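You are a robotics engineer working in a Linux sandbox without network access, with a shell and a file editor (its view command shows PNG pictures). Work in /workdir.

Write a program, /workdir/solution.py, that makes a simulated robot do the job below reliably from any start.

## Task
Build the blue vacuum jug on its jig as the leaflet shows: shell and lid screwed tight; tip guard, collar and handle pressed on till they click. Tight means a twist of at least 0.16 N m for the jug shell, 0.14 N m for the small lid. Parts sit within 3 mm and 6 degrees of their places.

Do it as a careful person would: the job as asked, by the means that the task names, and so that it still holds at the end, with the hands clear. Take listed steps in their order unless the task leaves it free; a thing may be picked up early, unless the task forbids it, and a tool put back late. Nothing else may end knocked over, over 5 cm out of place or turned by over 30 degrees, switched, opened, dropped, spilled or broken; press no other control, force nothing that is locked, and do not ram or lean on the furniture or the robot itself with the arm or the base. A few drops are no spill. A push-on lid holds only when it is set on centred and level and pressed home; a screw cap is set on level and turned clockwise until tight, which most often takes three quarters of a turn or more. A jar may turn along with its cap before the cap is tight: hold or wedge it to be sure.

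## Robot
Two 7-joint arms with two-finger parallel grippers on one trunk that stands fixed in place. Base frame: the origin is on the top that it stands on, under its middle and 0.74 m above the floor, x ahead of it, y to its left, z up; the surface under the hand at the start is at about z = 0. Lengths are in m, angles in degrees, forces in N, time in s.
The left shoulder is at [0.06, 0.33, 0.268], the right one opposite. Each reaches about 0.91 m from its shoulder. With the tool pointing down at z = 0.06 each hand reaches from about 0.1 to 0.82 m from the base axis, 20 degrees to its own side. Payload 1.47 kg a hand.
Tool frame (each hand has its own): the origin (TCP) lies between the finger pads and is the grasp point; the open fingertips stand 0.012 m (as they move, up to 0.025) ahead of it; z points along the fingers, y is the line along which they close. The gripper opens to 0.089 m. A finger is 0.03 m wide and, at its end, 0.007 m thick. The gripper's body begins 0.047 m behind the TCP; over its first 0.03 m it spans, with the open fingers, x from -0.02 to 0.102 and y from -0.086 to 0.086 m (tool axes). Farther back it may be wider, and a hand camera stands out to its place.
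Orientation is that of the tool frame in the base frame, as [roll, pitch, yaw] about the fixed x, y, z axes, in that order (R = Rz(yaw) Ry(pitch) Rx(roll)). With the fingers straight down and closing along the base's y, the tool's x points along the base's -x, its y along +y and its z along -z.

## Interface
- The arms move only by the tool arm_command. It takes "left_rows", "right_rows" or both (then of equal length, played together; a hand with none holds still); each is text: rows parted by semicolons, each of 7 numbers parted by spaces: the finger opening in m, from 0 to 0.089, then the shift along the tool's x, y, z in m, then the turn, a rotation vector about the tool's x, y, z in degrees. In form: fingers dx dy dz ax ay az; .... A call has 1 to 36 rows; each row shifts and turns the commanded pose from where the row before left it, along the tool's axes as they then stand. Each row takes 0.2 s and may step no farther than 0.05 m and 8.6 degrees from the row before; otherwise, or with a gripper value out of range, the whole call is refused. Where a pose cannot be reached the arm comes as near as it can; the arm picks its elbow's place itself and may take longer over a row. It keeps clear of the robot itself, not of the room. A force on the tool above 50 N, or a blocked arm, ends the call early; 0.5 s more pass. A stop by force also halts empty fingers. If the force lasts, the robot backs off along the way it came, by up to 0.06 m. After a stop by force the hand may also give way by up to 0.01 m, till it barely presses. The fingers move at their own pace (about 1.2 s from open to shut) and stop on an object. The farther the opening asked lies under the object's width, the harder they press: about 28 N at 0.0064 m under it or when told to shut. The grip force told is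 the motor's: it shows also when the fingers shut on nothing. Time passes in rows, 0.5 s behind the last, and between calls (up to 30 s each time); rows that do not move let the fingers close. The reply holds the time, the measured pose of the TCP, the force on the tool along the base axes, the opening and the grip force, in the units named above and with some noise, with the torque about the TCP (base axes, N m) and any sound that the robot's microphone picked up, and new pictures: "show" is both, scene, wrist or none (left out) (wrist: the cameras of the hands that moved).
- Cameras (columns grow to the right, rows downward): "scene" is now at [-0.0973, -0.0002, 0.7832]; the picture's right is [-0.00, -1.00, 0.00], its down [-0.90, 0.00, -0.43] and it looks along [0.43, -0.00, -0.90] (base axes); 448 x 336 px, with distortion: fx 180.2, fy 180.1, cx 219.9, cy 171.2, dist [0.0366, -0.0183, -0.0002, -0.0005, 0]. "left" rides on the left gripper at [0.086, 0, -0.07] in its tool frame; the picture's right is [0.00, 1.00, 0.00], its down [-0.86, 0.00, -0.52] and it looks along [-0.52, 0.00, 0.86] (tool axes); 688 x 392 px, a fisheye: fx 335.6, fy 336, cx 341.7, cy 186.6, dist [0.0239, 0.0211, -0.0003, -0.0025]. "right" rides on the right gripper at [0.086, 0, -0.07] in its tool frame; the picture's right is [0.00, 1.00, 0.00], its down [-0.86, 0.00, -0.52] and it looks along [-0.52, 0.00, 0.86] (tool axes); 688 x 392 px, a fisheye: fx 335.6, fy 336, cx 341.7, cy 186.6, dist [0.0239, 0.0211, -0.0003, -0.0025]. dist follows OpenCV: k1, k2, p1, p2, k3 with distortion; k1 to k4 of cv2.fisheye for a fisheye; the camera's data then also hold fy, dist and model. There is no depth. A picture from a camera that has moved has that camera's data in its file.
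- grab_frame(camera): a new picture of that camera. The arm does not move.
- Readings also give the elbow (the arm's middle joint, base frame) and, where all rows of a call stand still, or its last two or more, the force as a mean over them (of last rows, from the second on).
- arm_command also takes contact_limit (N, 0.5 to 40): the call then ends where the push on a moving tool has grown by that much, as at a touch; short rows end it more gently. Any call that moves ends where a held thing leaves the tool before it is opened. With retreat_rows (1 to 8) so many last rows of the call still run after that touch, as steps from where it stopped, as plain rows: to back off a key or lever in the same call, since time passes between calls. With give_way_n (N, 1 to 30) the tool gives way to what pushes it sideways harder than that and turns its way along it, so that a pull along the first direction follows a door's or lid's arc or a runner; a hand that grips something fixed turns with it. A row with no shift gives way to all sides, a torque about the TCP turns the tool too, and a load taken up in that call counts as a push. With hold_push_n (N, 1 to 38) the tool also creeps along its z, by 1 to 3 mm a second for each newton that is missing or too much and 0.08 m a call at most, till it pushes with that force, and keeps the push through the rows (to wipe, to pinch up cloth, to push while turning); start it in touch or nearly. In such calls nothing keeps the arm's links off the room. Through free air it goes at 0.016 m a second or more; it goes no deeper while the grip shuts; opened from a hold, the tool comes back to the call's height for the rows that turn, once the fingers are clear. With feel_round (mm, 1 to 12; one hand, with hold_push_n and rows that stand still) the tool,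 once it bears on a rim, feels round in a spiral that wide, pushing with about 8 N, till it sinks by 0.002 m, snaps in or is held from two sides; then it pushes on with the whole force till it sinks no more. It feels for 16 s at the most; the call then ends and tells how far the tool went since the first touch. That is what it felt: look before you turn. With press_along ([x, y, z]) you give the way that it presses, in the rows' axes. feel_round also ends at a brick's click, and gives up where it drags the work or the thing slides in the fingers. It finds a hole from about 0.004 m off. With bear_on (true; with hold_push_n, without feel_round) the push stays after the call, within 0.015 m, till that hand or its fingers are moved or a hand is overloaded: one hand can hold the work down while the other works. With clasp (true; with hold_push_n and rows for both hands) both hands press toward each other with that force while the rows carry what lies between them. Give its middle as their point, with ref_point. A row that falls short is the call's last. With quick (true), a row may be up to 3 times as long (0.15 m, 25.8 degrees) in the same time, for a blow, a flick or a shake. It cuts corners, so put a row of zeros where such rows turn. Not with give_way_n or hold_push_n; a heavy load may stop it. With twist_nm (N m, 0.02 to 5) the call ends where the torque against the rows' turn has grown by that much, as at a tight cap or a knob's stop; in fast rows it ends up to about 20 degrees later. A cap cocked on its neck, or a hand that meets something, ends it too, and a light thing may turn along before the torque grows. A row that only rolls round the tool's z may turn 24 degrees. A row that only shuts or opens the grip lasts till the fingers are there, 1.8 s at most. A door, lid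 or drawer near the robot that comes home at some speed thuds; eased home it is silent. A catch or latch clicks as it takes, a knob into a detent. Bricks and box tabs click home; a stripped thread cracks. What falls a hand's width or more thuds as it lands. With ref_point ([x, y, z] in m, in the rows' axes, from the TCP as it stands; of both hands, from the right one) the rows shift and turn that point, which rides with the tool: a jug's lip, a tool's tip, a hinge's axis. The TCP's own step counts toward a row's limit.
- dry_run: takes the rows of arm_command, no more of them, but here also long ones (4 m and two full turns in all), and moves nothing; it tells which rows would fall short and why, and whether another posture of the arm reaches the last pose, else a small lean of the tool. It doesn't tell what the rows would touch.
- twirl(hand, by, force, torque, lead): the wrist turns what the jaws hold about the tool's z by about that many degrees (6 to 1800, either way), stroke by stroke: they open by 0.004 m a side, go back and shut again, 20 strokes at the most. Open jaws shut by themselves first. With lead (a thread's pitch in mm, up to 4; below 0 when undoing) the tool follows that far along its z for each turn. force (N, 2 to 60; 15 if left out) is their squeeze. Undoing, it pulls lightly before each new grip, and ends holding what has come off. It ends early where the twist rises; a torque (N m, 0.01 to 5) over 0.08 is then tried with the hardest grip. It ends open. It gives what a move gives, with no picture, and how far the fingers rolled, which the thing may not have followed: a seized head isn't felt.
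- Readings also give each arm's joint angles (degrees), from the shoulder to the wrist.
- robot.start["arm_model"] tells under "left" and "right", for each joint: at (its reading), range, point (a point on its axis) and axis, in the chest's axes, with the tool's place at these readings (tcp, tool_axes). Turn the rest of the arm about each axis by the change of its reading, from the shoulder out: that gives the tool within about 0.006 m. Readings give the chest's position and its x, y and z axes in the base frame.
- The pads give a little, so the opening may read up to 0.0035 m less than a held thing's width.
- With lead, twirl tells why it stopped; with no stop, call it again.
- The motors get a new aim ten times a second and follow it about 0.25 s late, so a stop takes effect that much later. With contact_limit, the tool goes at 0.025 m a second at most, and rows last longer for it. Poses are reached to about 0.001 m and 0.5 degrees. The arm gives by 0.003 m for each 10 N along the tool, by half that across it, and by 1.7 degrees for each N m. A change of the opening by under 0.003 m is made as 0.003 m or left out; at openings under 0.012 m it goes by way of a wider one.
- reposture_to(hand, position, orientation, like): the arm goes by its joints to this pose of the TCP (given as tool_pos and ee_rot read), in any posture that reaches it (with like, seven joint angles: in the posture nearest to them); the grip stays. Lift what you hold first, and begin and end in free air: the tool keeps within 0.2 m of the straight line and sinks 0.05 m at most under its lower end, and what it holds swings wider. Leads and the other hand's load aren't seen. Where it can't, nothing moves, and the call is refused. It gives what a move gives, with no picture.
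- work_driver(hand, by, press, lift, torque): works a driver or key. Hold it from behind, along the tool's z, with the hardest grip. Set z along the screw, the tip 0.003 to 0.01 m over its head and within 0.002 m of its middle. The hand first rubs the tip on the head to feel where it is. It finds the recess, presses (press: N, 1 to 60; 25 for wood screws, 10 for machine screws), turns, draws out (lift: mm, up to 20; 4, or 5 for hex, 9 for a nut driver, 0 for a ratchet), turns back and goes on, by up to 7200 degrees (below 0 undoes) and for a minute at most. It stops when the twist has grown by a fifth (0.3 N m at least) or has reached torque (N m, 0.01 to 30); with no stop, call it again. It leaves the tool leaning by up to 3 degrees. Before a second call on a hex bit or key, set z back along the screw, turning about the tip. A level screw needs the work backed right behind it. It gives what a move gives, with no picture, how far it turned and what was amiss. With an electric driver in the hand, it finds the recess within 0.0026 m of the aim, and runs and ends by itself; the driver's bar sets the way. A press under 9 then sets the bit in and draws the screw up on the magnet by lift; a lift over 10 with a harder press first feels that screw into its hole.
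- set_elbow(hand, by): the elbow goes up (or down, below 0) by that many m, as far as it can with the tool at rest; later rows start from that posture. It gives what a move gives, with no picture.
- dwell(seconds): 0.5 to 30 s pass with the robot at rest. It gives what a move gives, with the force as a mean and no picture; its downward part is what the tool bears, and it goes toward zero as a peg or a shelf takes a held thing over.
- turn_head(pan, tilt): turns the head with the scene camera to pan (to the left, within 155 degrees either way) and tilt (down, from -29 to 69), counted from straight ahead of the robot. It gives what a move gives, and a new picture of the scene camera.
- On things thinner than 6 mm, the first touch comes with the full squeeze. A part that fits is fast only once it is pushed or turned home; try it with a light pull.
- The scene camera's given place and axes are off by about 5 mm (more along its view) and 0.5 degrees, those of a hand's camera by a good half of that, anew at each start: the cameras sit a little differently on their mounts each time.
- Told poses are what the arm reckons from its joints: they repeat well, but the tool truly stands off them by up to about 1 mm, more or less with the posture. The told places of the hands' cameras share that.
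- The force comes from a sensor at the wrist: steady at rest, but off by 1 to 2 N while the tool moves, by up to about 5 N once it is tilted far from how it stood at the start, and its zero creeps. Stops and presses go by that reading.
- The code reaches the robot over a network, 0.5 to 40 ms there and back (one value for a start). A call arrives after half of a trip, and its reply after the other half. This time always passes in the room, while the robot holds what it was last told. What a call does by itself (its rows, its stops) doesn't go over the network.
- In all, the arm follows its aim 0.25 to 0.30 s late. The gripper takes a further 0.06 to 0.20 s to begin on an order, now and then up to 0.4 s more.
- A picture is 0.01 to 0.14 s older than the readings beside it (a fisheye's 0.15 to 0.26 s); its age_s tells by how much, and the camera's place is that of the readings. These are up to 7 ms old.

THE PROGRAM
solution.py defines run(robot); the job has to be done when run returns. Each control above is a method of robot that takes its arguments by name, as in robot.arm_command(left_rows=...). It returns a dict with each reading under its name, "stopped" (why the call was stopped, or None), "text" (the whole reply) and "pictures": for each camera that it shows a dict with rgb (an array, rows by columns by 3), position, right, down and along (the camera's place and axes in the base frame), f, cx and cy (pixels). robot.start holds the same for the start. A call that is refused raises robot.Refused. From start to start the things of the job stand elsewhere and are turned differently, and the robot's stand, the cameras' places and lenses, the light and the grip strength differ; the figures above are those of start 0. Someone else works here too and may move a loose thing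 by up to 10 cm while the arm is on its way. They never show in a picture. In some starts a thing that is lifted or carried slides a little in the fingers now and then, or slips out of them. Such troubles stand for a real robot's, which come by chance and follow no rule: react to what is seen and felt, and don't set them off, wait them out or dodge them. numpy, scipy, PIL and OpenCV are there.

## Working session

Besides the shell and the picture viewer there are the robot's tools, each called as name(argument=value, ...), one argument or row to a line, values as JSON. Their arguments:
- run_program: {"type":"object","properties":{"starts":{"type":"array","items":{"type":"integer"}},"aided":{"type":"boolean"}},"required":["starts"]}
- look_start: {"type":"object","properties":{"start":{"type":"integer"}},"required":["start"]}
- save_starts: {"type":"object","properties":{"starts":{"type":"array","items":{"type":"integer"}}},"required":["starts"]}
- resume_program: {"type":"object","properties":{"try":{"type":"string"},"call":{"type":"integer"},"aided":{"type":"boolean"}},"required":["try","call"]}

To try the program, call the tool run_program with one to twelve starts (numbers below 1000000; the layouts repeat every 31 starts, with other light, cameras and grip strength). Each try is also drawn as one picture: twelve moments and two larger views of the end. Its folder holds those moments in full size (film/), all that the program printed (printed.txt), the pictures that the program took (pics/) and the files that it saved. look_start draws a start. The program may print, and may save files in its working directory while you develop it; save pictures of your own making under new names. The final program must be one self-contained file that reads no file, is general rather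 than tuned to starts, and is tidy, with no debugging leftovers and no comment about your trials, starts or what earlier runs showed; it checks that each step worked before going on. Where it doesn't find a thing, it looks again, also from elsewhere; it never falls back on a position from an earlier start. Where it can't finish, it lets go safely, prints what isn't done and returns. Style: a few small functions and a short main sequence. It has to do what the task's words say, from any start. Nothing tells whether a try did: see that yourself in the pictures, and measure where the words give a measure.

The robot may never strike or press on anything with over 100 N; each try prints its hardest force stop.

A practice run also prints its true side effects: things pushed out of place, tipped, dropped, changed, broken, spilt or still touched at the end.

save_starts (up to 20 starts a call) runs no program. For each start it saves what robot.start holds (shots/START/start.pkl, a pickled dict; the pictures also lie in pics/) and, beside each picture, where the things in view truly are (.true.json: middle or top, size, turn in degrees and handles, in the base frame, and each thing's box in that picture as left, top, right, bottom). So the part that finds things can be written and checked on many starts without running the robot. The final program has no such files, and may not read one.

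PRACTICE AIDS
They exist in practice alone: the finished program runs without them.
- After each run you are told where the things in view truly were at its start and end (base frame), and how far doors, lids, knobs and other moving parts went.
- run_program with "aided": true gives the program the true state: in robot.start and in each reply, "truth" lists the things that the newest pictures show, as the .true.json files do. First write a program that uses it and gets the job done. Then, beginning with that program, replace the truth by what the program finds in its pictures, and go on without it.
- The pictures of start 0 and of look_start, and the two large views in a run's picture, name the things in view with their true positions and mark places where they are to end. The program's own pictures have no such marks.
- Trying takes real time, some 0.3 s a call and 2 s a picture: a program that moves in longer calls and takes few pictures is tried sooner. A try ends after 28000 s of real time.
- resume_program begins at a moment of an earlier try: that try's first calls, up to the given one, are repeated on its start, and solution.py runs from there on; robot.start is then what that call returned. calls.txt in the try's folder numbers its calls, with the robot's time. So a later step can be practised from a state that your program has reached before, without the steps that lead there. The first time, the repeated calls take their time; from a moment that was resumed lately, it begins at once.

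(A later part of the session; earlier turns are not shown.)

```bash
cd /workdir && cat src/3_vision.py
```

```text
# ---------------------------------------------------------------- seeing

TINT_AXES = np.array([[1 / 3, -1, -0.5], [1 / 3, 0, 1], [1 / 3, 1, -0.5]])


def sample(image, pixels):
    if not pixels.size:
        return np.zeros(pixels.shape[:-1] + image.shape[2:])
    grid = pixels.astype(np.float32).reshape(-1, pixels.shape[-2], 2)
    return cv2.remap(image, grid, None, cv2.INTER_LINEAR).reshape(pixels.shape[:-1] + image.shape[2:])


def square(reach, step):
    """Level shifts that fill a square."""
    steps = np.arange(-math.ceil(reach / step), math.ceil(reach / step) + 1) * step
    return np.array(list(itertools.product(steps, steps, [0])))


def bench_grid(spans, level, cell):
    x, y = (np.arange(low, high, cell) for low, high in spans)
    return np.stack(np.broadcast_arrays(x[:, None], y, level), -1)


def edge_field(tone, floor):
    """Per pixel: the edge's direction as a doubled-angle vector of length 0 to 1, and its contrast."""
    smooth = cv2.GaussianBlur(tone, (0, 0), 0.7)
    gx, gy = cv2.Sobel(smooth, -1, 1, 0) / 8, cv2.Sobel(smooth, -1, 0, 1) / 8
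    power = (gx * gx + gy * gy).sum(2)
    scale = power + max(floor ** 2, 6 * np.median(power[power > 0]))
    return np.dstack([(gx * gx - gy * gy).sum(2) / scale, 2 * (gx * gy).sum(2) / scale, np.sqrt(power)])


def adjust(misfit, count):
    """Robust least squares for `count` unknowns, each in units of its expected spread around zero."""
    x = np.zeros(count)
    for scale in (20, 5, 2, 1, 0.5, 0.5, 0.5):
        errors = misfit(x)
        J = np.array([misfit(x + 0.01 * step) - errors for step in np.eye(count)]) / 0.01
        weighted = J / (1 + (errors / scale) ** 2)
        x -= np.linalg.solve(weighted @ J.T + np.eye(count), weighted @ errors + x)
    return x


class View:
    """A hand camera's picture, with the camera's pose and the solids that are in its way."""

    def __init__(self, picture, mount, blinds):
        axes = np.array([picture[name] for name in ("right", "down", "along")]).T
        self.told = Pose(picture["position"], Rotation.from_matrix(axes).as_matrix())
        self.pose, self.blinds = self.told @ mount, blinds
        self.focal, self.middle = np.array([picture["f"], picture["fy"]]), np.array([picture["cx"], picture["cy"]])
        self.lens = [*picture["dist"][::-1], 1]
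        self.tone = np.log(picture["rgb"].astype(np.float32) + 15)
        self.field = edge_field(self.tone, 0.025)
        self.free = np.pad(np.ones(np.array(self.tone.shape[:2]) - 8, np.float32), 4)

    def project(self, points, camera=None):
        local = (points - (camera or self.pose).p) @ (camera or self.pose).R
        off = norm(local[..., :2]) + 1e-9
        angle = np.arctan2(off, local[..., 2])
        return local[..., :2] * (angle * np.polyval(self.lens, angle ** 2) / off)[..., None] * self.focal + self.middle

    def covers(self, pixels):
        return sample(self.free, pixels) > 0.5

    def claim(self, shape, pose):
        """Leave the pixels of a known thing out of all later searches."""
        for hull in shape.hulls:
            corners = cv2.convexHull(np.clip(self.project(pose.apply(hull)), -1e4, 1e4).round().astype(np.int32))
            cv2.fillConvexPoly(self.free, corners, 0)
            cv2.polylines(self.free, [corners], True, 0, 2)

    def discount(self, shape, pose):
        """Leave just the edges of a known thing out, for something may lie on it."""
        points, directions, _ = self.outline(shape, pose)
        ends = self.project(points[:, None] + [[-1.7 * MM], [1.7 * MM]] * directions[:, None])
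        cv2.polylines(self.free, list(ends.round().astype(np.int32)), False, 0, 4)

    def trace(self, points, directions):
        """The pixels of edge points, and the edges' normals in the picture."""
        pixels = self.project(points)
        along = self.project(points + MM * directions) - pixels
        return pixels, along[..., ::-1] * [1, -1] / norm(along)[..., None]

    def outline(self, shape, pose):
        """Points and directions of the shape's edges that this picture should show, and what share of all they are."""
        points, directions = shape.edges(pose.inverse().apply(self.pose.p))
        points, directions = pose.apply(points), directions @ pose.R.T
        facing = ~hidden(points, self.pose.p, [shape.at(pose)])
        shown = facing & self.covers(self.project(points)) & ~hidden(points, self.pose.p, self.blinds)
        return points[shown], directions[shown], shown.sum() / max(facing.sum(), 1)

    def evidence(self, pixels, normals):
        """How clearly an edge with the given normal runs through each pixel (-1 to 1), and its contrast."""
        field_here = sample(self.field, pixels)
        nx, ny = normals[..., 0], normals[..., 1]
        return field_here[..., 0] * (nx * nx - ny * ny) + field_here[..., 1] * 2 * nx * ny, field_here[..., 2]

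    def match(self, pixels, normals, reach):
        """For each pixel, how far along its normal the nearest edge lies (nan beyond `reach`)."""
        offsets = np.arange(-reach - 0.5, reach + 0.6, 0.5)
        clear, contrast = self.evidence(pixels[:, None] + offsets[:, None] * normals[:, None], normals[:, None])
        before, here, after = contrast[:, :-2], contrast[:, 1:-1], contrast[:, 2:]
        peak = (here > before) & (here >= after) & (clear[:, 1:-1] > 0.3)
        exact = offsets[1:-1] + 0.25 * (before - after) / np.minimum(before - 2 * here + after, -1e-9)
        nearest = np.where(peak, abs(exact), np.inf).argmin(1)
        return np.where(peak.any(1), exact[np.arange(len(pixels)), nearest], np.nan)

    def misfit(self, shape, pose, reach):
        """A function that tells how far the edges seen lie from the shape's, for another pose of it or the camera."""
        points, directions, _ = self.outline(shape, pose)
        pixels, normals = self.trace(points, directions)
        seen = pixels + self.match(pixels, normals, reach)[:, None] * normals
        points, normals, seen = (a[np.isfinite(seen[:, 0])] for a in (pose.inverse().apply(points), normals, seen))
        return lambda other, camera=None: ((self.project(other.apply(points), camera) - seen) * normals).sum(1)

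    def agreement(self, shape, pose, sight=0.25):
        """The share of the shape's edges that the picture shows in place; nan if under `sight` of them are in view."""
        points, directions, shown = self.outline(shape, pose)
        return (abs(self.match(*self.trace(points, directions), 1.5)) < 1).mean() if shown > sight else math.nan

    def slide(self, shape, poses, shifts):
        """The one of the poses, moved by the one of the shifts, that lays the shape's edges best on the picture's."""
        best, found = -math.inf, poses[0]
        for pose in poses:
            points, directions, _ = self.outline(shape, pose)
            if len(points):
                scores = self.evidence(*self.trace(points + shifts[:, None], directions))[0].mean(1)
                if scores.max() > best:
                    best, found = scores.max(), pose.shifted(shifts[scores.argmax()])
        return found

    def fit(self, shape, pose, play, frame=None):
        """Fit the pose to the nearest edges; `play` is how far it may shift along and turn about the frame's axes."""
        frame = frame or Pose(pose.p)
        local = frame.inverse() @ pose

        def moved(x):
            return frame @ nudged(Pose([0, 0, 0]), play * x) @ local

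        for reach in (3, 2, 1.5):
            misfit = self.misfit(shape, pose, reach)
            pose = moved(adjust(lambda x: misfit(moved(x)), 6))
        return pose

    @cached_property
    def gaps(self):
        """For each of twelve directions, how far each pixel is from an edge that runs that way; nan if not free."""
        plain = [np.uint8(self.field[..., :2] @ way[:2] * self.free < 0.6) for way in circle(1, 0, 12)]
        return np.where(self.free, [cv2.distanceTransform(mask, cv2.DIST_L2, 3) for mask in plain], np.nan)

    def likeness(self, shape, middles, turns, slack):
        """For many poses at once, how much of the shape's edges lies within about `slack` of the picture's."""
        picks, counts = shape.aspects
        eyes = np.einsum("nij,ni->nj", turns, self.pose.p - middles)
        sides = (eyes @ shape.SIDES.T).argmax(1)
        points, directions = (picks[sides] @ turns.transpose(0, 2, 1)[:, None]).transpose(1, 0, 2, 3)
        pixels, normals = self.trace(points + middles[:, None], directions)
        ways = np.round(np.arctan2(normals[..., 1], normals[..., 0]) * 12 / math.pi).astype(int) % 12
        x, y = np.clip(pixels + 0.5, 0, np.array(self.free.shape[::-1]) - 1).astype(int).transpose(2, 0, 1)
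        far = self.gaps[ways, y, x] * (norm(eyes) / self.focal[0] / slack)[:, None]
        return np.nan_to_num(1 / (1 + far * far) - 0.3).mean(1) * np.sqrt(counts[sides] / counts.max())

    def locate(self, thing, pose, reach, spins=None):
        """The pose of a thing at rest within `reach` of the given one and turned from it by about one of the spins."""
        spins = spins or (NEARLY if pose.tilt > 8 else thing.headings)
        pixel = norm(thing.middle(pose) - self.pose.p) / self.focal[0]
        pose = self.slide(thing.shape, [pose], square(reach, pixel))
        pose = self.slide(thing.shape, [pose.spun(s, thing.middle(pose)) for s in spins], square(5 * pixel, pixel))
        return self.fit(thing.shape, pose, np.array([3 * MM, 3 * MM, 0.3 * MM, 0, 0, 3 * (len(spins) > 1)]))

    def plan(self, level, cell):
        """The picture laid onto the level plane at that height: cell centres, log colours and what is in sight."""
        coarse = bench_grid(BENCH, level, 0.012)
        shown = self.covers(self.project(coarse))
        shown[shown] = ~hidden(coarse[shown], self.pose.p, self.blinds)
        covered = np.vstack([coarse[shown], self.pose.p])[:, :2]
        places = bench_grid(np.array([covered.min(0) - 0.012, covered.max(0) + 0.012]).T, level, cell)
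        pixels = self.project(places)
        clear = self.covers(pixels) & (sample(np.float32(shown), (places[..., 1::-1] - BENCH[::-1, 0]) / 0.012) > 0)
        blur = 0.4 * cell * self.focal[0] / (self.pose.p[2] - level)
        return places, sample(cv2.GaussianBlur(self.tone, (0, 0), blur), pixels), clear

    @cached_property
    def bench_tone(self):
        _, tones, clear = self.plan(0, 0.01)
        return np.median(tones[clear], 0)

    def guesses(self, thing, rest, tint):
        """(score, pose) for the places where the thing, resting that way, matches the picture in outline and tint."""
        eye = rest.inverse().apply(3 * UP)
        points, directions = thing.shape.edges(eye)
        shown = ~hidden(points, eye, [thing.shape.distance]) & (abs(directions @ rest.R[2]) < 0.7)
        points, directions = rest.apply(points[shown]), directions[shown] @ rest.R.T
        level = np.percentile(points[:, 2], 70 - rest.tilt / 3)
        near = abs(points[:, 2] - level) < 0.012 + rest.tilt / 5000
        middle = (points[near].min(0) + points[near].max(0)) / 2 * [1, 1, 0] * (rest.tilt > 0)
        points, directions = points[near] - middle, directions[near]
        size = np.median(norm(points[:, :2]))
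        headings = ANY_WAY[::2] if rest.tilt else [0] if len(thing.shape.section) else thing.headings
        cell = max(0.0015, size / (12 if len(headings) > 1 else 20))
        places, tones, clear = self.plan(level, cell)
        edges = cv2.split(edge_field(tones, 0.04) * clear[..., None])
        half = int(norm(points[:, :2]).max() / cell) + 2
        spins, maps = [turn("z", degrees) for degrees in headings], []
        for spin in spins:
            dx, dy = spin[:2] @ directions.T
            kernels = np.zeros((2 * half + 1, 2 * half + 1, 2), np.float32)
            np.add.at(kernels, tuple(np.round(spin[:2] @ points.T / cell).astype(int) + half),
                      np.column_stack([dx * dx - dy * dy, -2 * dx * dy]) / len(points))
            maps.append(sum(cv2.filter2D(edges[k], -1, kernels[..., k]) for k in (0, 1)))
        tints = (cv2.GaussianBlur(tones, (0, 0), 0.5 * size / cell) - self.bench_tone) @ TINT_AXES
        unlike = np.maximum(0, abs(tints - tint) - np.array([0.3, 0.06, 0.03]) * thing.sheen) @ [0.5, 2, 4]
        scores, found = np.max(maps, 0) - unlike, []
        for _ in range(3):
            best = np.unravel_index(scores.argmax(), scores.shape)
            spin = spins[np.argmax([m[best] for m in maps])]
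            found.append((scores[best], Pose(places[best] * [1, 1, 0] - spin @ middle, spin) @ rest))
            scores[norm(places - places[best]) < 0.025] = -1
        return found


class Sighting:
    """Stands in for a shape, with just the edges that one picture showed of it, and just where it showed them."""

    def __init__(self, view, shape, pose):
        points, directions, _ = view.outline(shape, pose)
        pixels, normals = view.trace(points, directions)
        across = np.cross(points - view.pose.p, directions) / 100
        share = view.match(pixels, normals, 3) / ((view.project(points + across) - pixels) * normals).sum(1)
        points = pose.inverse().apply(points + share[:, None] * across)
        self.seen = np.array([points, directions @ pose.R])[:, np.isfinite(share)]

    def edges(self, eye):
        return self.seen

    def at(self, pose):
        return lambda points: np.ones(len(points))


def confirm(thing, pose, views):
    """How well the views, two at least, agree on a thing near that pose, and its pose in the best of them."""
    poses = [view.locate(thing, pose, 0.010) for view in views]
    shares = np.array([view.agreement(thing.shape, seen) for view, seen in zip(views, poses)])
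    weights = np.isfinite(shares) / norm([view.pose.p - pose.p for view in views]) ** 3
    if np.count_nonzero(weights) < 2:
        return 0, pose
    return np.nansum(shares * weights) / weights.sum(), poses[np.nanargmax(shares * weights)]


def find(thing, views, hints=()):
    """The pose of a thing on the bench if the views agree on it, else None. `hints` are poses worth a try."""
    guesses = [(score, pose, view) for view in views for rest, tint in ((Pose([0, 0, 0]), thing.tint), *thing.tumbled)
               for score, pose in view.guesses(thing, rest, tint) if score > 0.35]
    guesses = sorted(guesses, key=lambda guess: -guess[0])[:8] + [(0.6, h, view) for h in hints for view in views]
    best, found = 0, None
    for score, pose, view in guesses:
        if score / 2 + 1 < best or (found and norm(pose.p - found.p) < 0.008):
            continue
        pose = view.locate(thing, pose, 0.004 + thing.shape.radius / 6)
        if view.agreement(thing.shape, pose) > 0.8 * thing.least(pose):
            share, pose = confirm(thing, pose, views)
            if share > thing.least(pose) and score / 2 + share > best:
                best, found = score / 2 + share, pose
    return found


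def scatter(thing, low, high, count, rng):
    """Middles and orientations for a thing whose lowest point is somewhere in a box, most of them much like a rest."""
    def shaken(turns):
        return Rotation.from_rotvec(rng.normal(0, 0.2, (len(turns), 3))).as_matrix() @ turns

    pool = Rotation.random(1200, rng).as_matrix()
    for start in range(0, 1200, 100):
        other = shaken(pool[start:])
        lower = thing.shape.depth(other) < thing.shape.depth(pool[start:])
        pool[start:][lower] = other[lower]
    pool[::8] = np.eye(3)
    picks, places = rng.integers(1200, size=count), rng.uniform(low, high, (count, 3))
    places[::2, 2] = low[2]
    spins = Rotation.from_rotvec(np.outer(rng.uniform(0, 2 * math.pi, count), UP)).as_matrix()
    return places + np.outer(thing.shape.depth(pool)[picks], UP), spins @ pool[picks]


def hunt(thing, views, low, high):
    """The likeliest poses of a thing that may lie any way up in a box: random ones, bettered in ever smaller steps."""
    def score(middles, turns, slack):
        return sum(view.likeness(shape, middles, turns, max(slack * size, 0.6 * MM)) for view in views)

    shape, rng = thing.shape, np.random.default_rng(0)
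    size = np.median(norm(np.vstack(shape.hulls) - shape.middle))
    batches = [scatter(thing, low, high, 5000, rng) for _ in range(4 + int(np.prod((high - low)[:2]) / size ** 2 / 40))]
    scores = np.concatenate([score(*batch, 0.2) for batch in batches])
    middles, turns = (np.concatenate(part) for part in zip(*batches))
    for count, spread in zip(np.geomspace(400, 6, 24).astype(int), np.geomspace(0.2, 0.03, 24)):
        order = np.argsort(-scores)[:5000]
        kinds = np.round(np.hstack([middles / size, turns[:, :, 2]])[order] * 2)
        best = order[np.sort(np.unique(kinds, axis=0, return_index=True)[1])[:count]]
        steps = rng.normal(0, spread, (len(best), 2000 // count, 6)) * (np.arange(2000 // count) > 0)[:, None]
        middles = (middles[best, None] + 0.7 * size * steps[..., :3]).reshape(-1, 3)
        turns = Rotation.from_rotvec(steps[..., 3:].reshape(-1, 3)).as_matrix() @ turns[best].repeat(2000 // count, 0)
        middles[:, 2] = np.maximum(middles[:, 2], shape.depth(turns))
        scores = score(middles, turns, spread)
        keep = scores.reshape(len(best), -1).argmax(1) + np.arange(len(best)) * (2000 // count)
        middles, turns, scores = middles[keep], turns[keep], scores[keep]
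    return [Pose(middle - R @ shape.middle, R) for middle, R in zip(middles, turns)]


def fit_all(shape, pose, views):
    """Fit all six freedoms of the pose to the nearest edges in all views."""
    def moved(x):
        return nudged(pose @ Pose(shape.middle), x * [2 * MM, 2 * MM, 2 * MM, 3, 3, 3]) @ Pose(-shape.middle)

    for reach in (3, 2, 1.5):
        misfits = [view.misfit(shape, pose, reach) for view in views]
        pose = moved(adjust(lambda x: np.concatenate([misfit(moved(x)) for misfit in misfits]), 6))
    return pose


def agreed(thing, pose, views):
    """How far the views, on the whole, show the thing's edges in place."""
    shares = np.array([view.agreement(thing.shape, pose, 0.15) for view in views])
    return shares[np.isfinite(shares)].mean() if np.isfinite(shares).any() else 0


def rating(thing, pose, views, solids):
    """The likeness of the thing at that pose; nothing if it would stand in a solid or its edges are not there."""
    points = pose.apply(np.vstack(thing.shape.hulls))
    if np.percentile(np.min([solid(points) for solid in solids], 0), 5) < -2.5 * MM:
        return 0
    likeness = np.mean([view.likeness(thing.shape, thing.middle(pose)[None], pose.R[None], 0.8 * MM) for view in views])
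    return likeness * (agreed(thing, pose, views) > 0.4)


def calibrate(views, jig):
    """The camera's offset on its mount and the jig's pose, from one hand's views of the jig."""
    def state(x):
        return (nudged(Pose([0, 0, 0]), x[:6] * [3 * MM, 3 * MM, 5 * MM, 0.3, 0.3, 0.3]),
                nudged(jig, x[6:] * [5 * MM, 5 * MM, 0.5 * MM, 0.1, 0.1, 1]))

    def errors(x):
        mount, pose = state(x)
        return np.concatenate([misfit(pose, view.told @ mount) for misfit, view in zip(misfits, views)])

    loose = np.array([3 * MM, 3 * MM, 6 * MM, 0.5, 0.5, 1])
    poses = [view.fit(JIG.shape, view.locate(JIG, jig, 0.014, range(-3, 4)), loose) for view in views]
    misfits = [view.misfit(JIG.shape, pose, 1.5) for view, pose in zip(views, poses)]
    for reach in (3, 2, 1.5):
        mount, pose = state(adjust(errors, 12))
        for view in views:
            view.pose = view.told @ mount
        misfits = [view.misfit(JIG.shape, pose, reach) for view in views]
    if not np.nanmedian([view.agreement(JIG.shape, pose) for view in views]) > 0.4:
        raise Trouble("the pictures of the jig do not agree with each other")
    return mount, Pose(pose.p * [1, 1, 0], turn("z", pose.yaw))
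```

```bash
cd /workdir && cat src/4_arms.py
```

```text
# ---------------------------------------------------------------- arms

CAMERA = Pose([0.086, 0, -0.07], turn("y", -31) @ turn("z", 90))
COLUMN = Shape([(0, 0), (68, 0), (80, 35), (80, 100), (62, 135), (62, 320), (0, 320)], rims=[(62, 320)])
PADS = 18
LONGEST_LEG = np.array([50, 50, 50, 50, 30, 30, 70])
BENDING = 0.25 * MM
POSTURES = np.array([[-0.7 * swing, -10, swing, 130, 0, 55, 0] for swing in (0, -30, 30, -60, 60)], float)


def finger_reach(opening):
    """How far the fingertips stand ahead of the TCP; the jaws swing on 55 mm links."""
    return math.sqrt(0.055 ** 2 - (opening / 2 - 0.009) ** 2) - 0.030


def hand_balls(opening):
    """Balls (x, y, z, radius; tool frame) that cover the hand, those of the pads first."""
    tip, half = finger_reach(opening), opening / 2
    balls = [(x, s * (half + r), tip - back, r) for s in (-1, 1) for x in (-0.011, 0, 0.011)
             for back, r in ((0.004, 0.004), (0.016, 0.006), (0.030, 0.007))]
    for s in (-1, 1):
        balls += [(0, s * (half + 0.014), tip - 0.047, 0.014), (0, s * (half + 0.030), tip - 0.070, 0.013)]
        balls += [(x, s * 0.042, -0.059, 0.013) for x in (-0.015, 0.015)]
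        balls += [(0, s * 0.022, z, 0.034) for z in (-0.080, -0.120)]
    balls += [(-0.04, 0, -0.098, 0.026), (0.055, 0, -0.105, 0.015), (0.088, 0, -0.080, 0.024)]
    balls += [(0, 0, z, 0.046) for z in (-0.170, -0.215, -0.255)]
    return np.array(balls)


def gap(balls, pose, solids):
    """The least gap between the solids and balls that ride with the pose."""
    return min((solid(pose.apply(balls[:, :3])) - balls[:, 3]).min() for solid in solids)


def hand_shape(opening):
    """The fingers and the hand's body, as far as they stand in the camera's way."""
    tip, half = finger_reach(opening) / MM, opening / 2 / MM
    finger = [(16, half + 0.5, half + 9, tip - 45, tip + 1), (13, half + 4, half + 18, tip - 60, tip - 7),
              (17, max(half - 14, 0), half + 42, -75, tip - 42), (36, 0, 57, -150, -45)]
    return Shape(blocks=[[(-x, x), sorted((s * inner, s * outer)), (back, front)]
                         for x, inner, outer, back, front in finger for s in (-1, 1)])


@dataclass
class Load:
    """A part in the hand, how it is held and its pose in the tool frame. `cost` tells how awkward the grip is, `rest`
    is how the part can be set down from it, and `swing` how far it may swing (radians)."""
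    part: Thing
    hold: "Hold"
    pose: Pose
    cost: float = 0.0
    rest: Pose = field(default_factory=Pose)
    sighting: Sighting = None
    swing: float = 0.0

    @property
    def balls(self):
        points = np.vstack(self.part.shape.hulls)
        points = self.pose.apply(points[np.linspace(0, len(points) - 1, 60).astype(int)])
        return np.column_stack([points, 2 * MM + self.swing * norm(points)])


class Chain:
    """Kinematics of one arm, for many postures at a time (joint angles in degrees)."""

    def __init__(self, model, chest):
        self.zero, self.range = np.array(model["at"]), np.array(model["range"])
        self.points = np.array(model["point"] + [model["tcp"]]) + chest
        self.axes = np.array(model["axis"]) / norm(model["axis"])[:, None]
        self.tool = np.array(model["tool_axes"]).T

    def forward(self, q):
        """Tool places and axes, and the joints' places and axes."""
        R, p = np.tile(np.eye(3), (len(q), 1, 1)), np.tile(self.points[0], (len(q), 1))
        places, axes = [], []
        for i, angle in enumerate(np.radians(q - self.zero).T[..., None, None]):
            places.append(p)
            axes.append(R @ self.axes[i])
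            cross = np.cross(np.eye(3), self.axes[i])
            R = R @ (np.eye(3) + np.sin(angle) * cross + (1 - np.cos(angle)) * (cross @ cross))
            p = p + R @ (self.points[i + 1] - self.points[i])
        return p, R @ self.tool, np.stack(places, 1), np.stack(axes, 1)

    def solve(self, poses, seeds, steps=25):
        """Postures near the seeds that reach the poses, and which of them do. Joint 3 stays as seeded."""
        goal_p, goal_R = np.array([g.p for g in poses]), np.array([g.R for g in poses])
        q = np.array(seeds, float)
        for _ in range(steps):
            p, R, places, axes = self.forward(q)
            error = np.hstack([goal_p - p, 0.3 * Rotation.from_matrix(goal_R @ R.transpose(0, 2, 1)).as_rotvec()])
            J = np.concatenate([np.cross(axes, p[:, None] - places), 0.3 * axes], 2)
            J[:, 2] = 0
            step = (J @ np.linalg.solve(J.transpose(0, 2, 1) @ J + 1e-4 * np.eye(6), error[..., None]))[..., 0]
            q += np.degrees(step) * np.minimum(1, 0.6 / (abs(step).max(1, keepdims=True) + 1e-9))
            q[:, ::2] = wrap(q[:, ::2])
        return q, (norm(error) < 0.5 * MM) & (self.slack(q) > 1)

    def slack(self, q):
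        return np.minimum(q - self.range[:, 0], self.range[:, 1] - q).min(1)

    def balls(self, q, hand):
        """Centres of balls that cover hand, wrist, forearm, elbow and upper arm, and their radii."""
        p, R, places, axes = self.forward(q)
        shoulder, elbow, wrist = places[:, 1], places[:, 3], places[:, 4]
        along = np.sign(((elbow - wrist) * axes[:, 4]).sum(1, keepdims=True)) * axes[:, 4]
        links = [wrist + k * along for k in (0, 0.08, 0.16, 0.24)]
        links += [elbow + k * axes[:, 3] for k in (-0.07, 0, 0.07)]
        links += [shoulder + k * (places[:, 2] - shoulder) for k in (0.65, 0.35)]
        centres = np.concatenate([p[:, None] + hand[:, :3] @ R.transpose(0, 2, 1), np.stack(links, 1)], 1)
        return centres, np.append(hand[:, 3], [0.062] * len(links))


class Arm:
    """One arm: its readings, its camera, straight moves of the tool and planned moves by the joints."""

    def __init__(self, cell, side):
        self.cell, self.side = cell, side
        self.chain = Chain(cell.robot.start["arm_model"][side], cell.robot.start["chest position"])
        self.shoulder = self.chain.points[0]
        self.outward = 1 if side == "left" else -1
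        self.opening = OPEN
        self.aimed = self.pose
        self.mount = Pose()
        self.load = None
        self.refused = np.full((1, 7), 999.0)

    def reading(self, name):
        return self.cell.readings[f"{self.side}_{name}"]

    @property
    def pose(self):
        return Pose(self.reading("tool_pos"), turn("xyz", self.reading("ee_rot")))

    @property
    def joints(self):
        return np.array(self.reading("joint angles"))

    @property
    def wound(self):
        """How far the wrist is turned clockwise from the middle of its range."""
        return -self.outward * self.joints[6]

    @property
    def width(self):
        return self.reading("grip_width")

    @property
    def force(self):
        return np.array(self.reading("force"))

    @property
    def load_pose(self):
        return self.pose @ self.load.pose

    def follow(self, poses, **options):
        """Lead the tool through the poses, one row for each. Rows count from the commanded pose, `aimed`."""
        steps = [a.inverse() @ b for a, b in zip([self.aimed, *poses], poses)]
        rows = [(self.opening, *step.p, *Rotation.from_matrix(step.R).as_rotvec(degrees=True)) for step in steps]
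        text = "; ".join(" ".join(f"{value:.6f}" for value in row) for row in rows)
        reply = self.cell.call("arm_command", **{f"{self.side}_rows": text}, **options)
        way, self.aimed = poses[-1].p - self.aimed.p, poses[-1]
        if "on the row's line" in reply["text"]:
            self.aimed = self.aimed.shifted(way * (way @ (self.pose.p - self.aimed.p)) / max(way @ way, 1e-12))
        elif "hold_push_n" in options and not reply["stopped"]:
            self.aimed = Pose(self.pose.p, self.aimed.R)
        elif reply["stopped"] or norm(self.pose.p - self.aimed.p) > 0.005 + MM * norm(self.force):
            self.aimed = self.pose
            why = reply["stopped"] or "it fell short"
            if "twist_nm" not in options or "left the tool" in why or "its limit" in why:
                self.halt(why)
        return reply

    def halt(self, why):
        """The arm runs on a little after a stop, and further rows count from where it comes to rest."""
        self.cell.call("dwell", seconds=0.5)
        self.aimed = self.pose
        raise Trouble(f"the {self.side} hand did not get there ({why})")

    def wait(self, rows=1, **options):
        return self.follow([self.aimed] * rows, **options)

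    def fingers(self, opening):
        self.opening = float(np.clip(opening, 0, OPEN))
        self.wait(2)

    def move(self, goal, step=0.02, **options):
        """Move the tool along a straight line; tells whether a touch ended the move."""
        now = self.aimed
        by = np.append(goal.p - now.p, Rotation.from_matrix(goal.R @ now.R.T).as_rotvec(degrees=True))
        count = int(np.clip(math.ceil(max(norm(by[:3]) / step, norm(by[3:]) / 6)), 1, 36))
        return bool(self.follow([nudged(now, by * (k + 1) / count) for k in range(count)], **options)["stopped"])

    def rise(self, height, step=0.02, **options):
        return self.move(self.aimed.shifted(height * UP), step, **options)

    def ease(self):
        """Take back a push that was held through a call."""
        self.wait(8, hold_push_n=1, give_way_n=1)

    def press(self, force, done):
        """Bear down step by step, up to that force or till `done(how far the tool has sunk)`, then ease off.
        The arm bends outward under the push, so its aim is led inward against that."""
        start, slack = self.pose.p, self.force
        inward = (self.shoulder - start) * [1, 1, 0] / norm((self.shoulder - start)[:2])
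        while (self.force - slack)[2] < force and not done(start[2] - self.pose.p[2]):
            aside = (start - self.pose.p + BENDING * (self.force - slack)) * [0.7, 0.7, 0]
            depth = np.clip((force - (self.force - slack)[2]) * BENDING, MM, 2 * MM)
            self.move(self.aimed.shifted(aside + depth * (0.4 * inward - UP)))
        self.move(Pose([*start[:2], self.pose.p[2] + 0.5 * MM], self.aimed.R), step=0.003)

    def twist(self, about, degrees, rate=6, **options):
        """Turn the tool clockwise about the vertical through a point; tells whether a torque ended the turn."""
        count = math.ceil(abs(degrees) / rate)
        poses = [self.aimed.spun(-degrees * (k + 1) / count, about) for k in range(count)]
        return bool(self.follow(poses, **options)["stopped"])

    def settle(self, goal, point=(0, 0, 0)):
        """Move to the goal, and correct what the arm's sag and coarse steps leave over at a point of the tool frame."""
        self.move(goal)
        miss = goal.apply(point) - self.pose.apply(point)
        if abs(miss).max() > 0.65 * MM:
            self.move(goal.shifted(miss.round(3) * (abs(miss) > 0.65 * MM)))

    def grasp(self, load, pose):
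        """Shut the fingers on a part that lies at `pose`; they centre it between them."""
        self.fingers(load.hold.width - load.hold.squeeze)
        beside = self.pose.inverse().apply((pose @ load.pose.inverse()).p) * [1, 0, 1]
        self.load = replace(load, pose=load.pose.shifted(beside))
        self.check_grip()

    def holds(self):
        """Whether the fingers stand and press as they should on the part that they took."""
        if not self.load:
            return False
        if self.reading("gripper_force") < 1:
            self.wait(3)
        hold = self.load.hold
        return -min(0.0035, 0.8 * hold.squeeze) < self.width - hold.width < 0.003 and self.reading("gripper_force") > 1

    def check_grip(self):
        if not self.holds():
            raise Trouble(f"the fingers stand at {self.width / MM:.1f} mm, not at {self.load.hold.width / MM:.1f}")

    def release(self):
        self.cell.last[self.load.part] = self.load_pose
        opening, self.load = self.load.hold.width + 0.009, None
        self.fingers(opening)

    def withdraw(self):
        """Draw the hand back along its fingers, or upward where there is no room behind it."""
        goals = [self.aimed.backed(back).shifted(up * UP) for back, up in ((0.057, 0), (0.04, 0.04), (0, 0.057))]
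        q, good = self.chain.solve(goals, [self.joints] * 3)
        goal = goals[np.argmax(np.minimum(self.room(q, self.cell.solids([self.cell.in_work])), 0.002) + good)]
        self.move(self.aimed.shifted(0.2 * (goal.p - self.aimed.p)), step=0.004)
        self.move(goal)

    def look(self, blinds=()):
        picture = self.wait(show="wrist")["pictures"][self.side]
        return View(picture, self.mount, [hand_shape(self.width).at(self.pose), *blinds])

    def room(self, q, solids, opening=None, load=None):
        """For each posture, the least gap to the solids, the bench and the robot itself."""
        hand = hand_balls(self.width if opening is None else opening)
        bare = len(hand)
        hand = np.vstack([hand, (load or self.load).balls]) if load or self.load else hand
        centres, radii = self.chain.balls(q, hand)
        gaps = np.min([solid(centres) for solid in solids], 0) - radii
        above = (centres[..., 2] - radii)[:, :bare]
        above[:, :PADS] += np.where(above[:, :PADS] > -2 * MM, 1, 0)
        column = COLUMN.distance(centres[:, :len(hand) + 2] - self.shoulder * [1, 1, 0]) - radii[:len(hand) + 2]
        other = self.cell.other(self)
        others, other_radii = other.chain.balls(other.joints[None], hand_balls(OPEN)[PADS:])
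        between = (norm(centres[:, PADS:, None] - others[0]) - radii[PADS:, None] - other_radii).min((1, 2))
        beside = (cylinder(Pose(other.shoulder), 0.085, -0.3, 0.05)(centres) - radii).min(1)
        return np.min([gaps.min(1), above.min(1), column.min(1), between - 0.03, beside - 0.01], 0)

    def allowed(self, q):
        """Which postures are neither folded far back nor like one that the robot has refused."""
        return (q[:, 1] > -60) & (abs(q[:, None, :6] - self.refused[:, :6]).max(2).min(1) > 5)

    def options(self, ways, solids, opening=None, load=None):
        """Rank the postures in which the arm can go each way (a list of tool poses) without a touch.

        Returns (cost, index of the way, posture at its first pose), the cheapest first."""
        index = np.repeat(np.arange(len(ways)), len(POSTURES))
        wrists = np.array([way[0].p - 0.25 * way[0].R[:, 2] for way in ways])[index] - self.shoulder
        q = np.tile(POSTURES, (len(ways), 1))
        q[:, 0] -= self.outward * np.degrees(np.arctan2(wrists[:, 1], wrists[:, 0]))
        cost, first = abs(q[:, 2]) / 60, None
        for k in range(len(ways[0])):
            before = q
            q, good = self.chain.solve([ways[i][k] for i in index], q, steps=12 if k else 35)
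            room = self.room(q, solids, opening, load)
            good &= (room > 0.002) & self.allowed(q) & ((k == 0) | (abs(q - before).max(1) < 70))
            cost = cost + np.maximum(0, 1 - room / 0.025) ** 2 * 8 + np.maximum(0, 1 - self.chain.slack(q) / 25) * 2
            cost = cost + np.maximum(0, 1 - q[:, 3] / 60) * 4 + np.maximum(0, -45 - q[:, 1]) / 5 + abs(q[:, 6]) / 200
            first = (first if k else q)[good]
            q, cost, index = q[good], cost[good], index[good]
            if not len(q):
                return []
        return [(cost[i], index[i], first[i]) for i in np.argsort(cost)]

    def route(self, goal, solids):
        """The postures, from the present one on, of a clear way to the posture `goal`; empty if there is none."""
        ends, solids = np.array([self.joints, goal]), [*solids, lambda points: points[..., 2]]
        shifts = [(x, y, z) for z in (0.05, 0.12, 0.22)
                  for x, y in ((0, 0), (0.07, 0), (-0.07, 0), (0, 0.07), (0, -0.07))]
        poses = [Pose(p + by, R) for p, R in zip(*self.chain.forward(ends)[:2]) for by in shifts]
        vias, good = self.chain.solve(poses, np.repeat(ends, len(shifts), 0), steps=15)
        rests = [[pan, lift - 25, 0, 115 - lift, 0, 65 + 2 * lift, ends[:, 6].mean()]
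                 for pan in (0, 30, 60) for lift in (-5, 10)]
        nodes = np.vstack([ends, vias[good], rests])
        load = self.load and replace(self.load, swing=0.2)
        gaps = self.room(nodes, solids, load=load)
        usable = (gaps > 0.015) & self.allowed(nodes) | (np.arange(len(nodes)) < 2)
        nodes, gaps = nodes[usable], np.minimum(0.02, gaps[usable] - 0.003)
        lengths = norm((nodes[:, None] - nodes) * [1, 1, 1, 1, 0.4, 0.6, 0.2]) + 25
        clear = set()
        while True:
            total, before = dijkstra(lengths, indices=0, return_predecessors=True)
            if total[1] > 1e4:
                return []
            path = [1]
            while path[0]:
                path.insert(0, before[path[0]])
            for a, b in set(zip(path, path[1:])) - clear:
                t = np.linspace(0, 1, 5 + int(abs(nodes[a] - nodes[b]).max() / 2))
                along = np.clip(np.minimum(t, 1 - t) * lengths[a, b] / 60 - 0.3, 0, 1)
                wanted = along * 0.02 + (1 - along) * np.where(t < 0.5, gaps[a], gaps[b])
                if (self.room(nodes[a] + np.outer(t, nodes[b] - nodes[a]), solids, load=load) >= wanted).all():
                    clear.add((a, b))
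                else:
                    lengths[a, b] = 1e5
            if clear.issuperset(zip(path, path[1:])):
                return list(nodes[path])

    def travel(self, goal, solids):
        """Go by the joints to the posture `goal`, in legs too short to stray far; tells whether it got there."""
        path = self.route(goal, solids)
        legs = [np.linspace(a, b, 2 + int(abs((b - a) / LONGEST_LEG).max()))[1:] for a, b in zip(path, path[1:])]
        for q in itertools.chain(*legs):
            pose = Pose(*(part[0] for part in self.chain.forward(q[None])[:2]))
            try:
                reply = self.cell.call("reposture_to", hand=self.side, position=pose.p.tolist(), like=q.tolist(),
                                       orientation=Rotation.from_matrix(pose.R).as_euler("xyz", degrees=True).tolist())
            except self.cell.robot.Refused:
                self.refused = np.vstack([self.refused, q])
                return False
            self.aimed = pose
            if reply["stopped"]:
                self.halt(reply["stopped"])
        return bool(path)

    def go(self, ways, skip=()):
        """Go to the first pose of the best of the ways that can be reached; returns that way, or None."""
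        for _, index, q in self.options(ways, self.cell.solids(skip))[:8]:
            if self.travel(q, self.cell.solids()):
                return ways[index]
        return None
```

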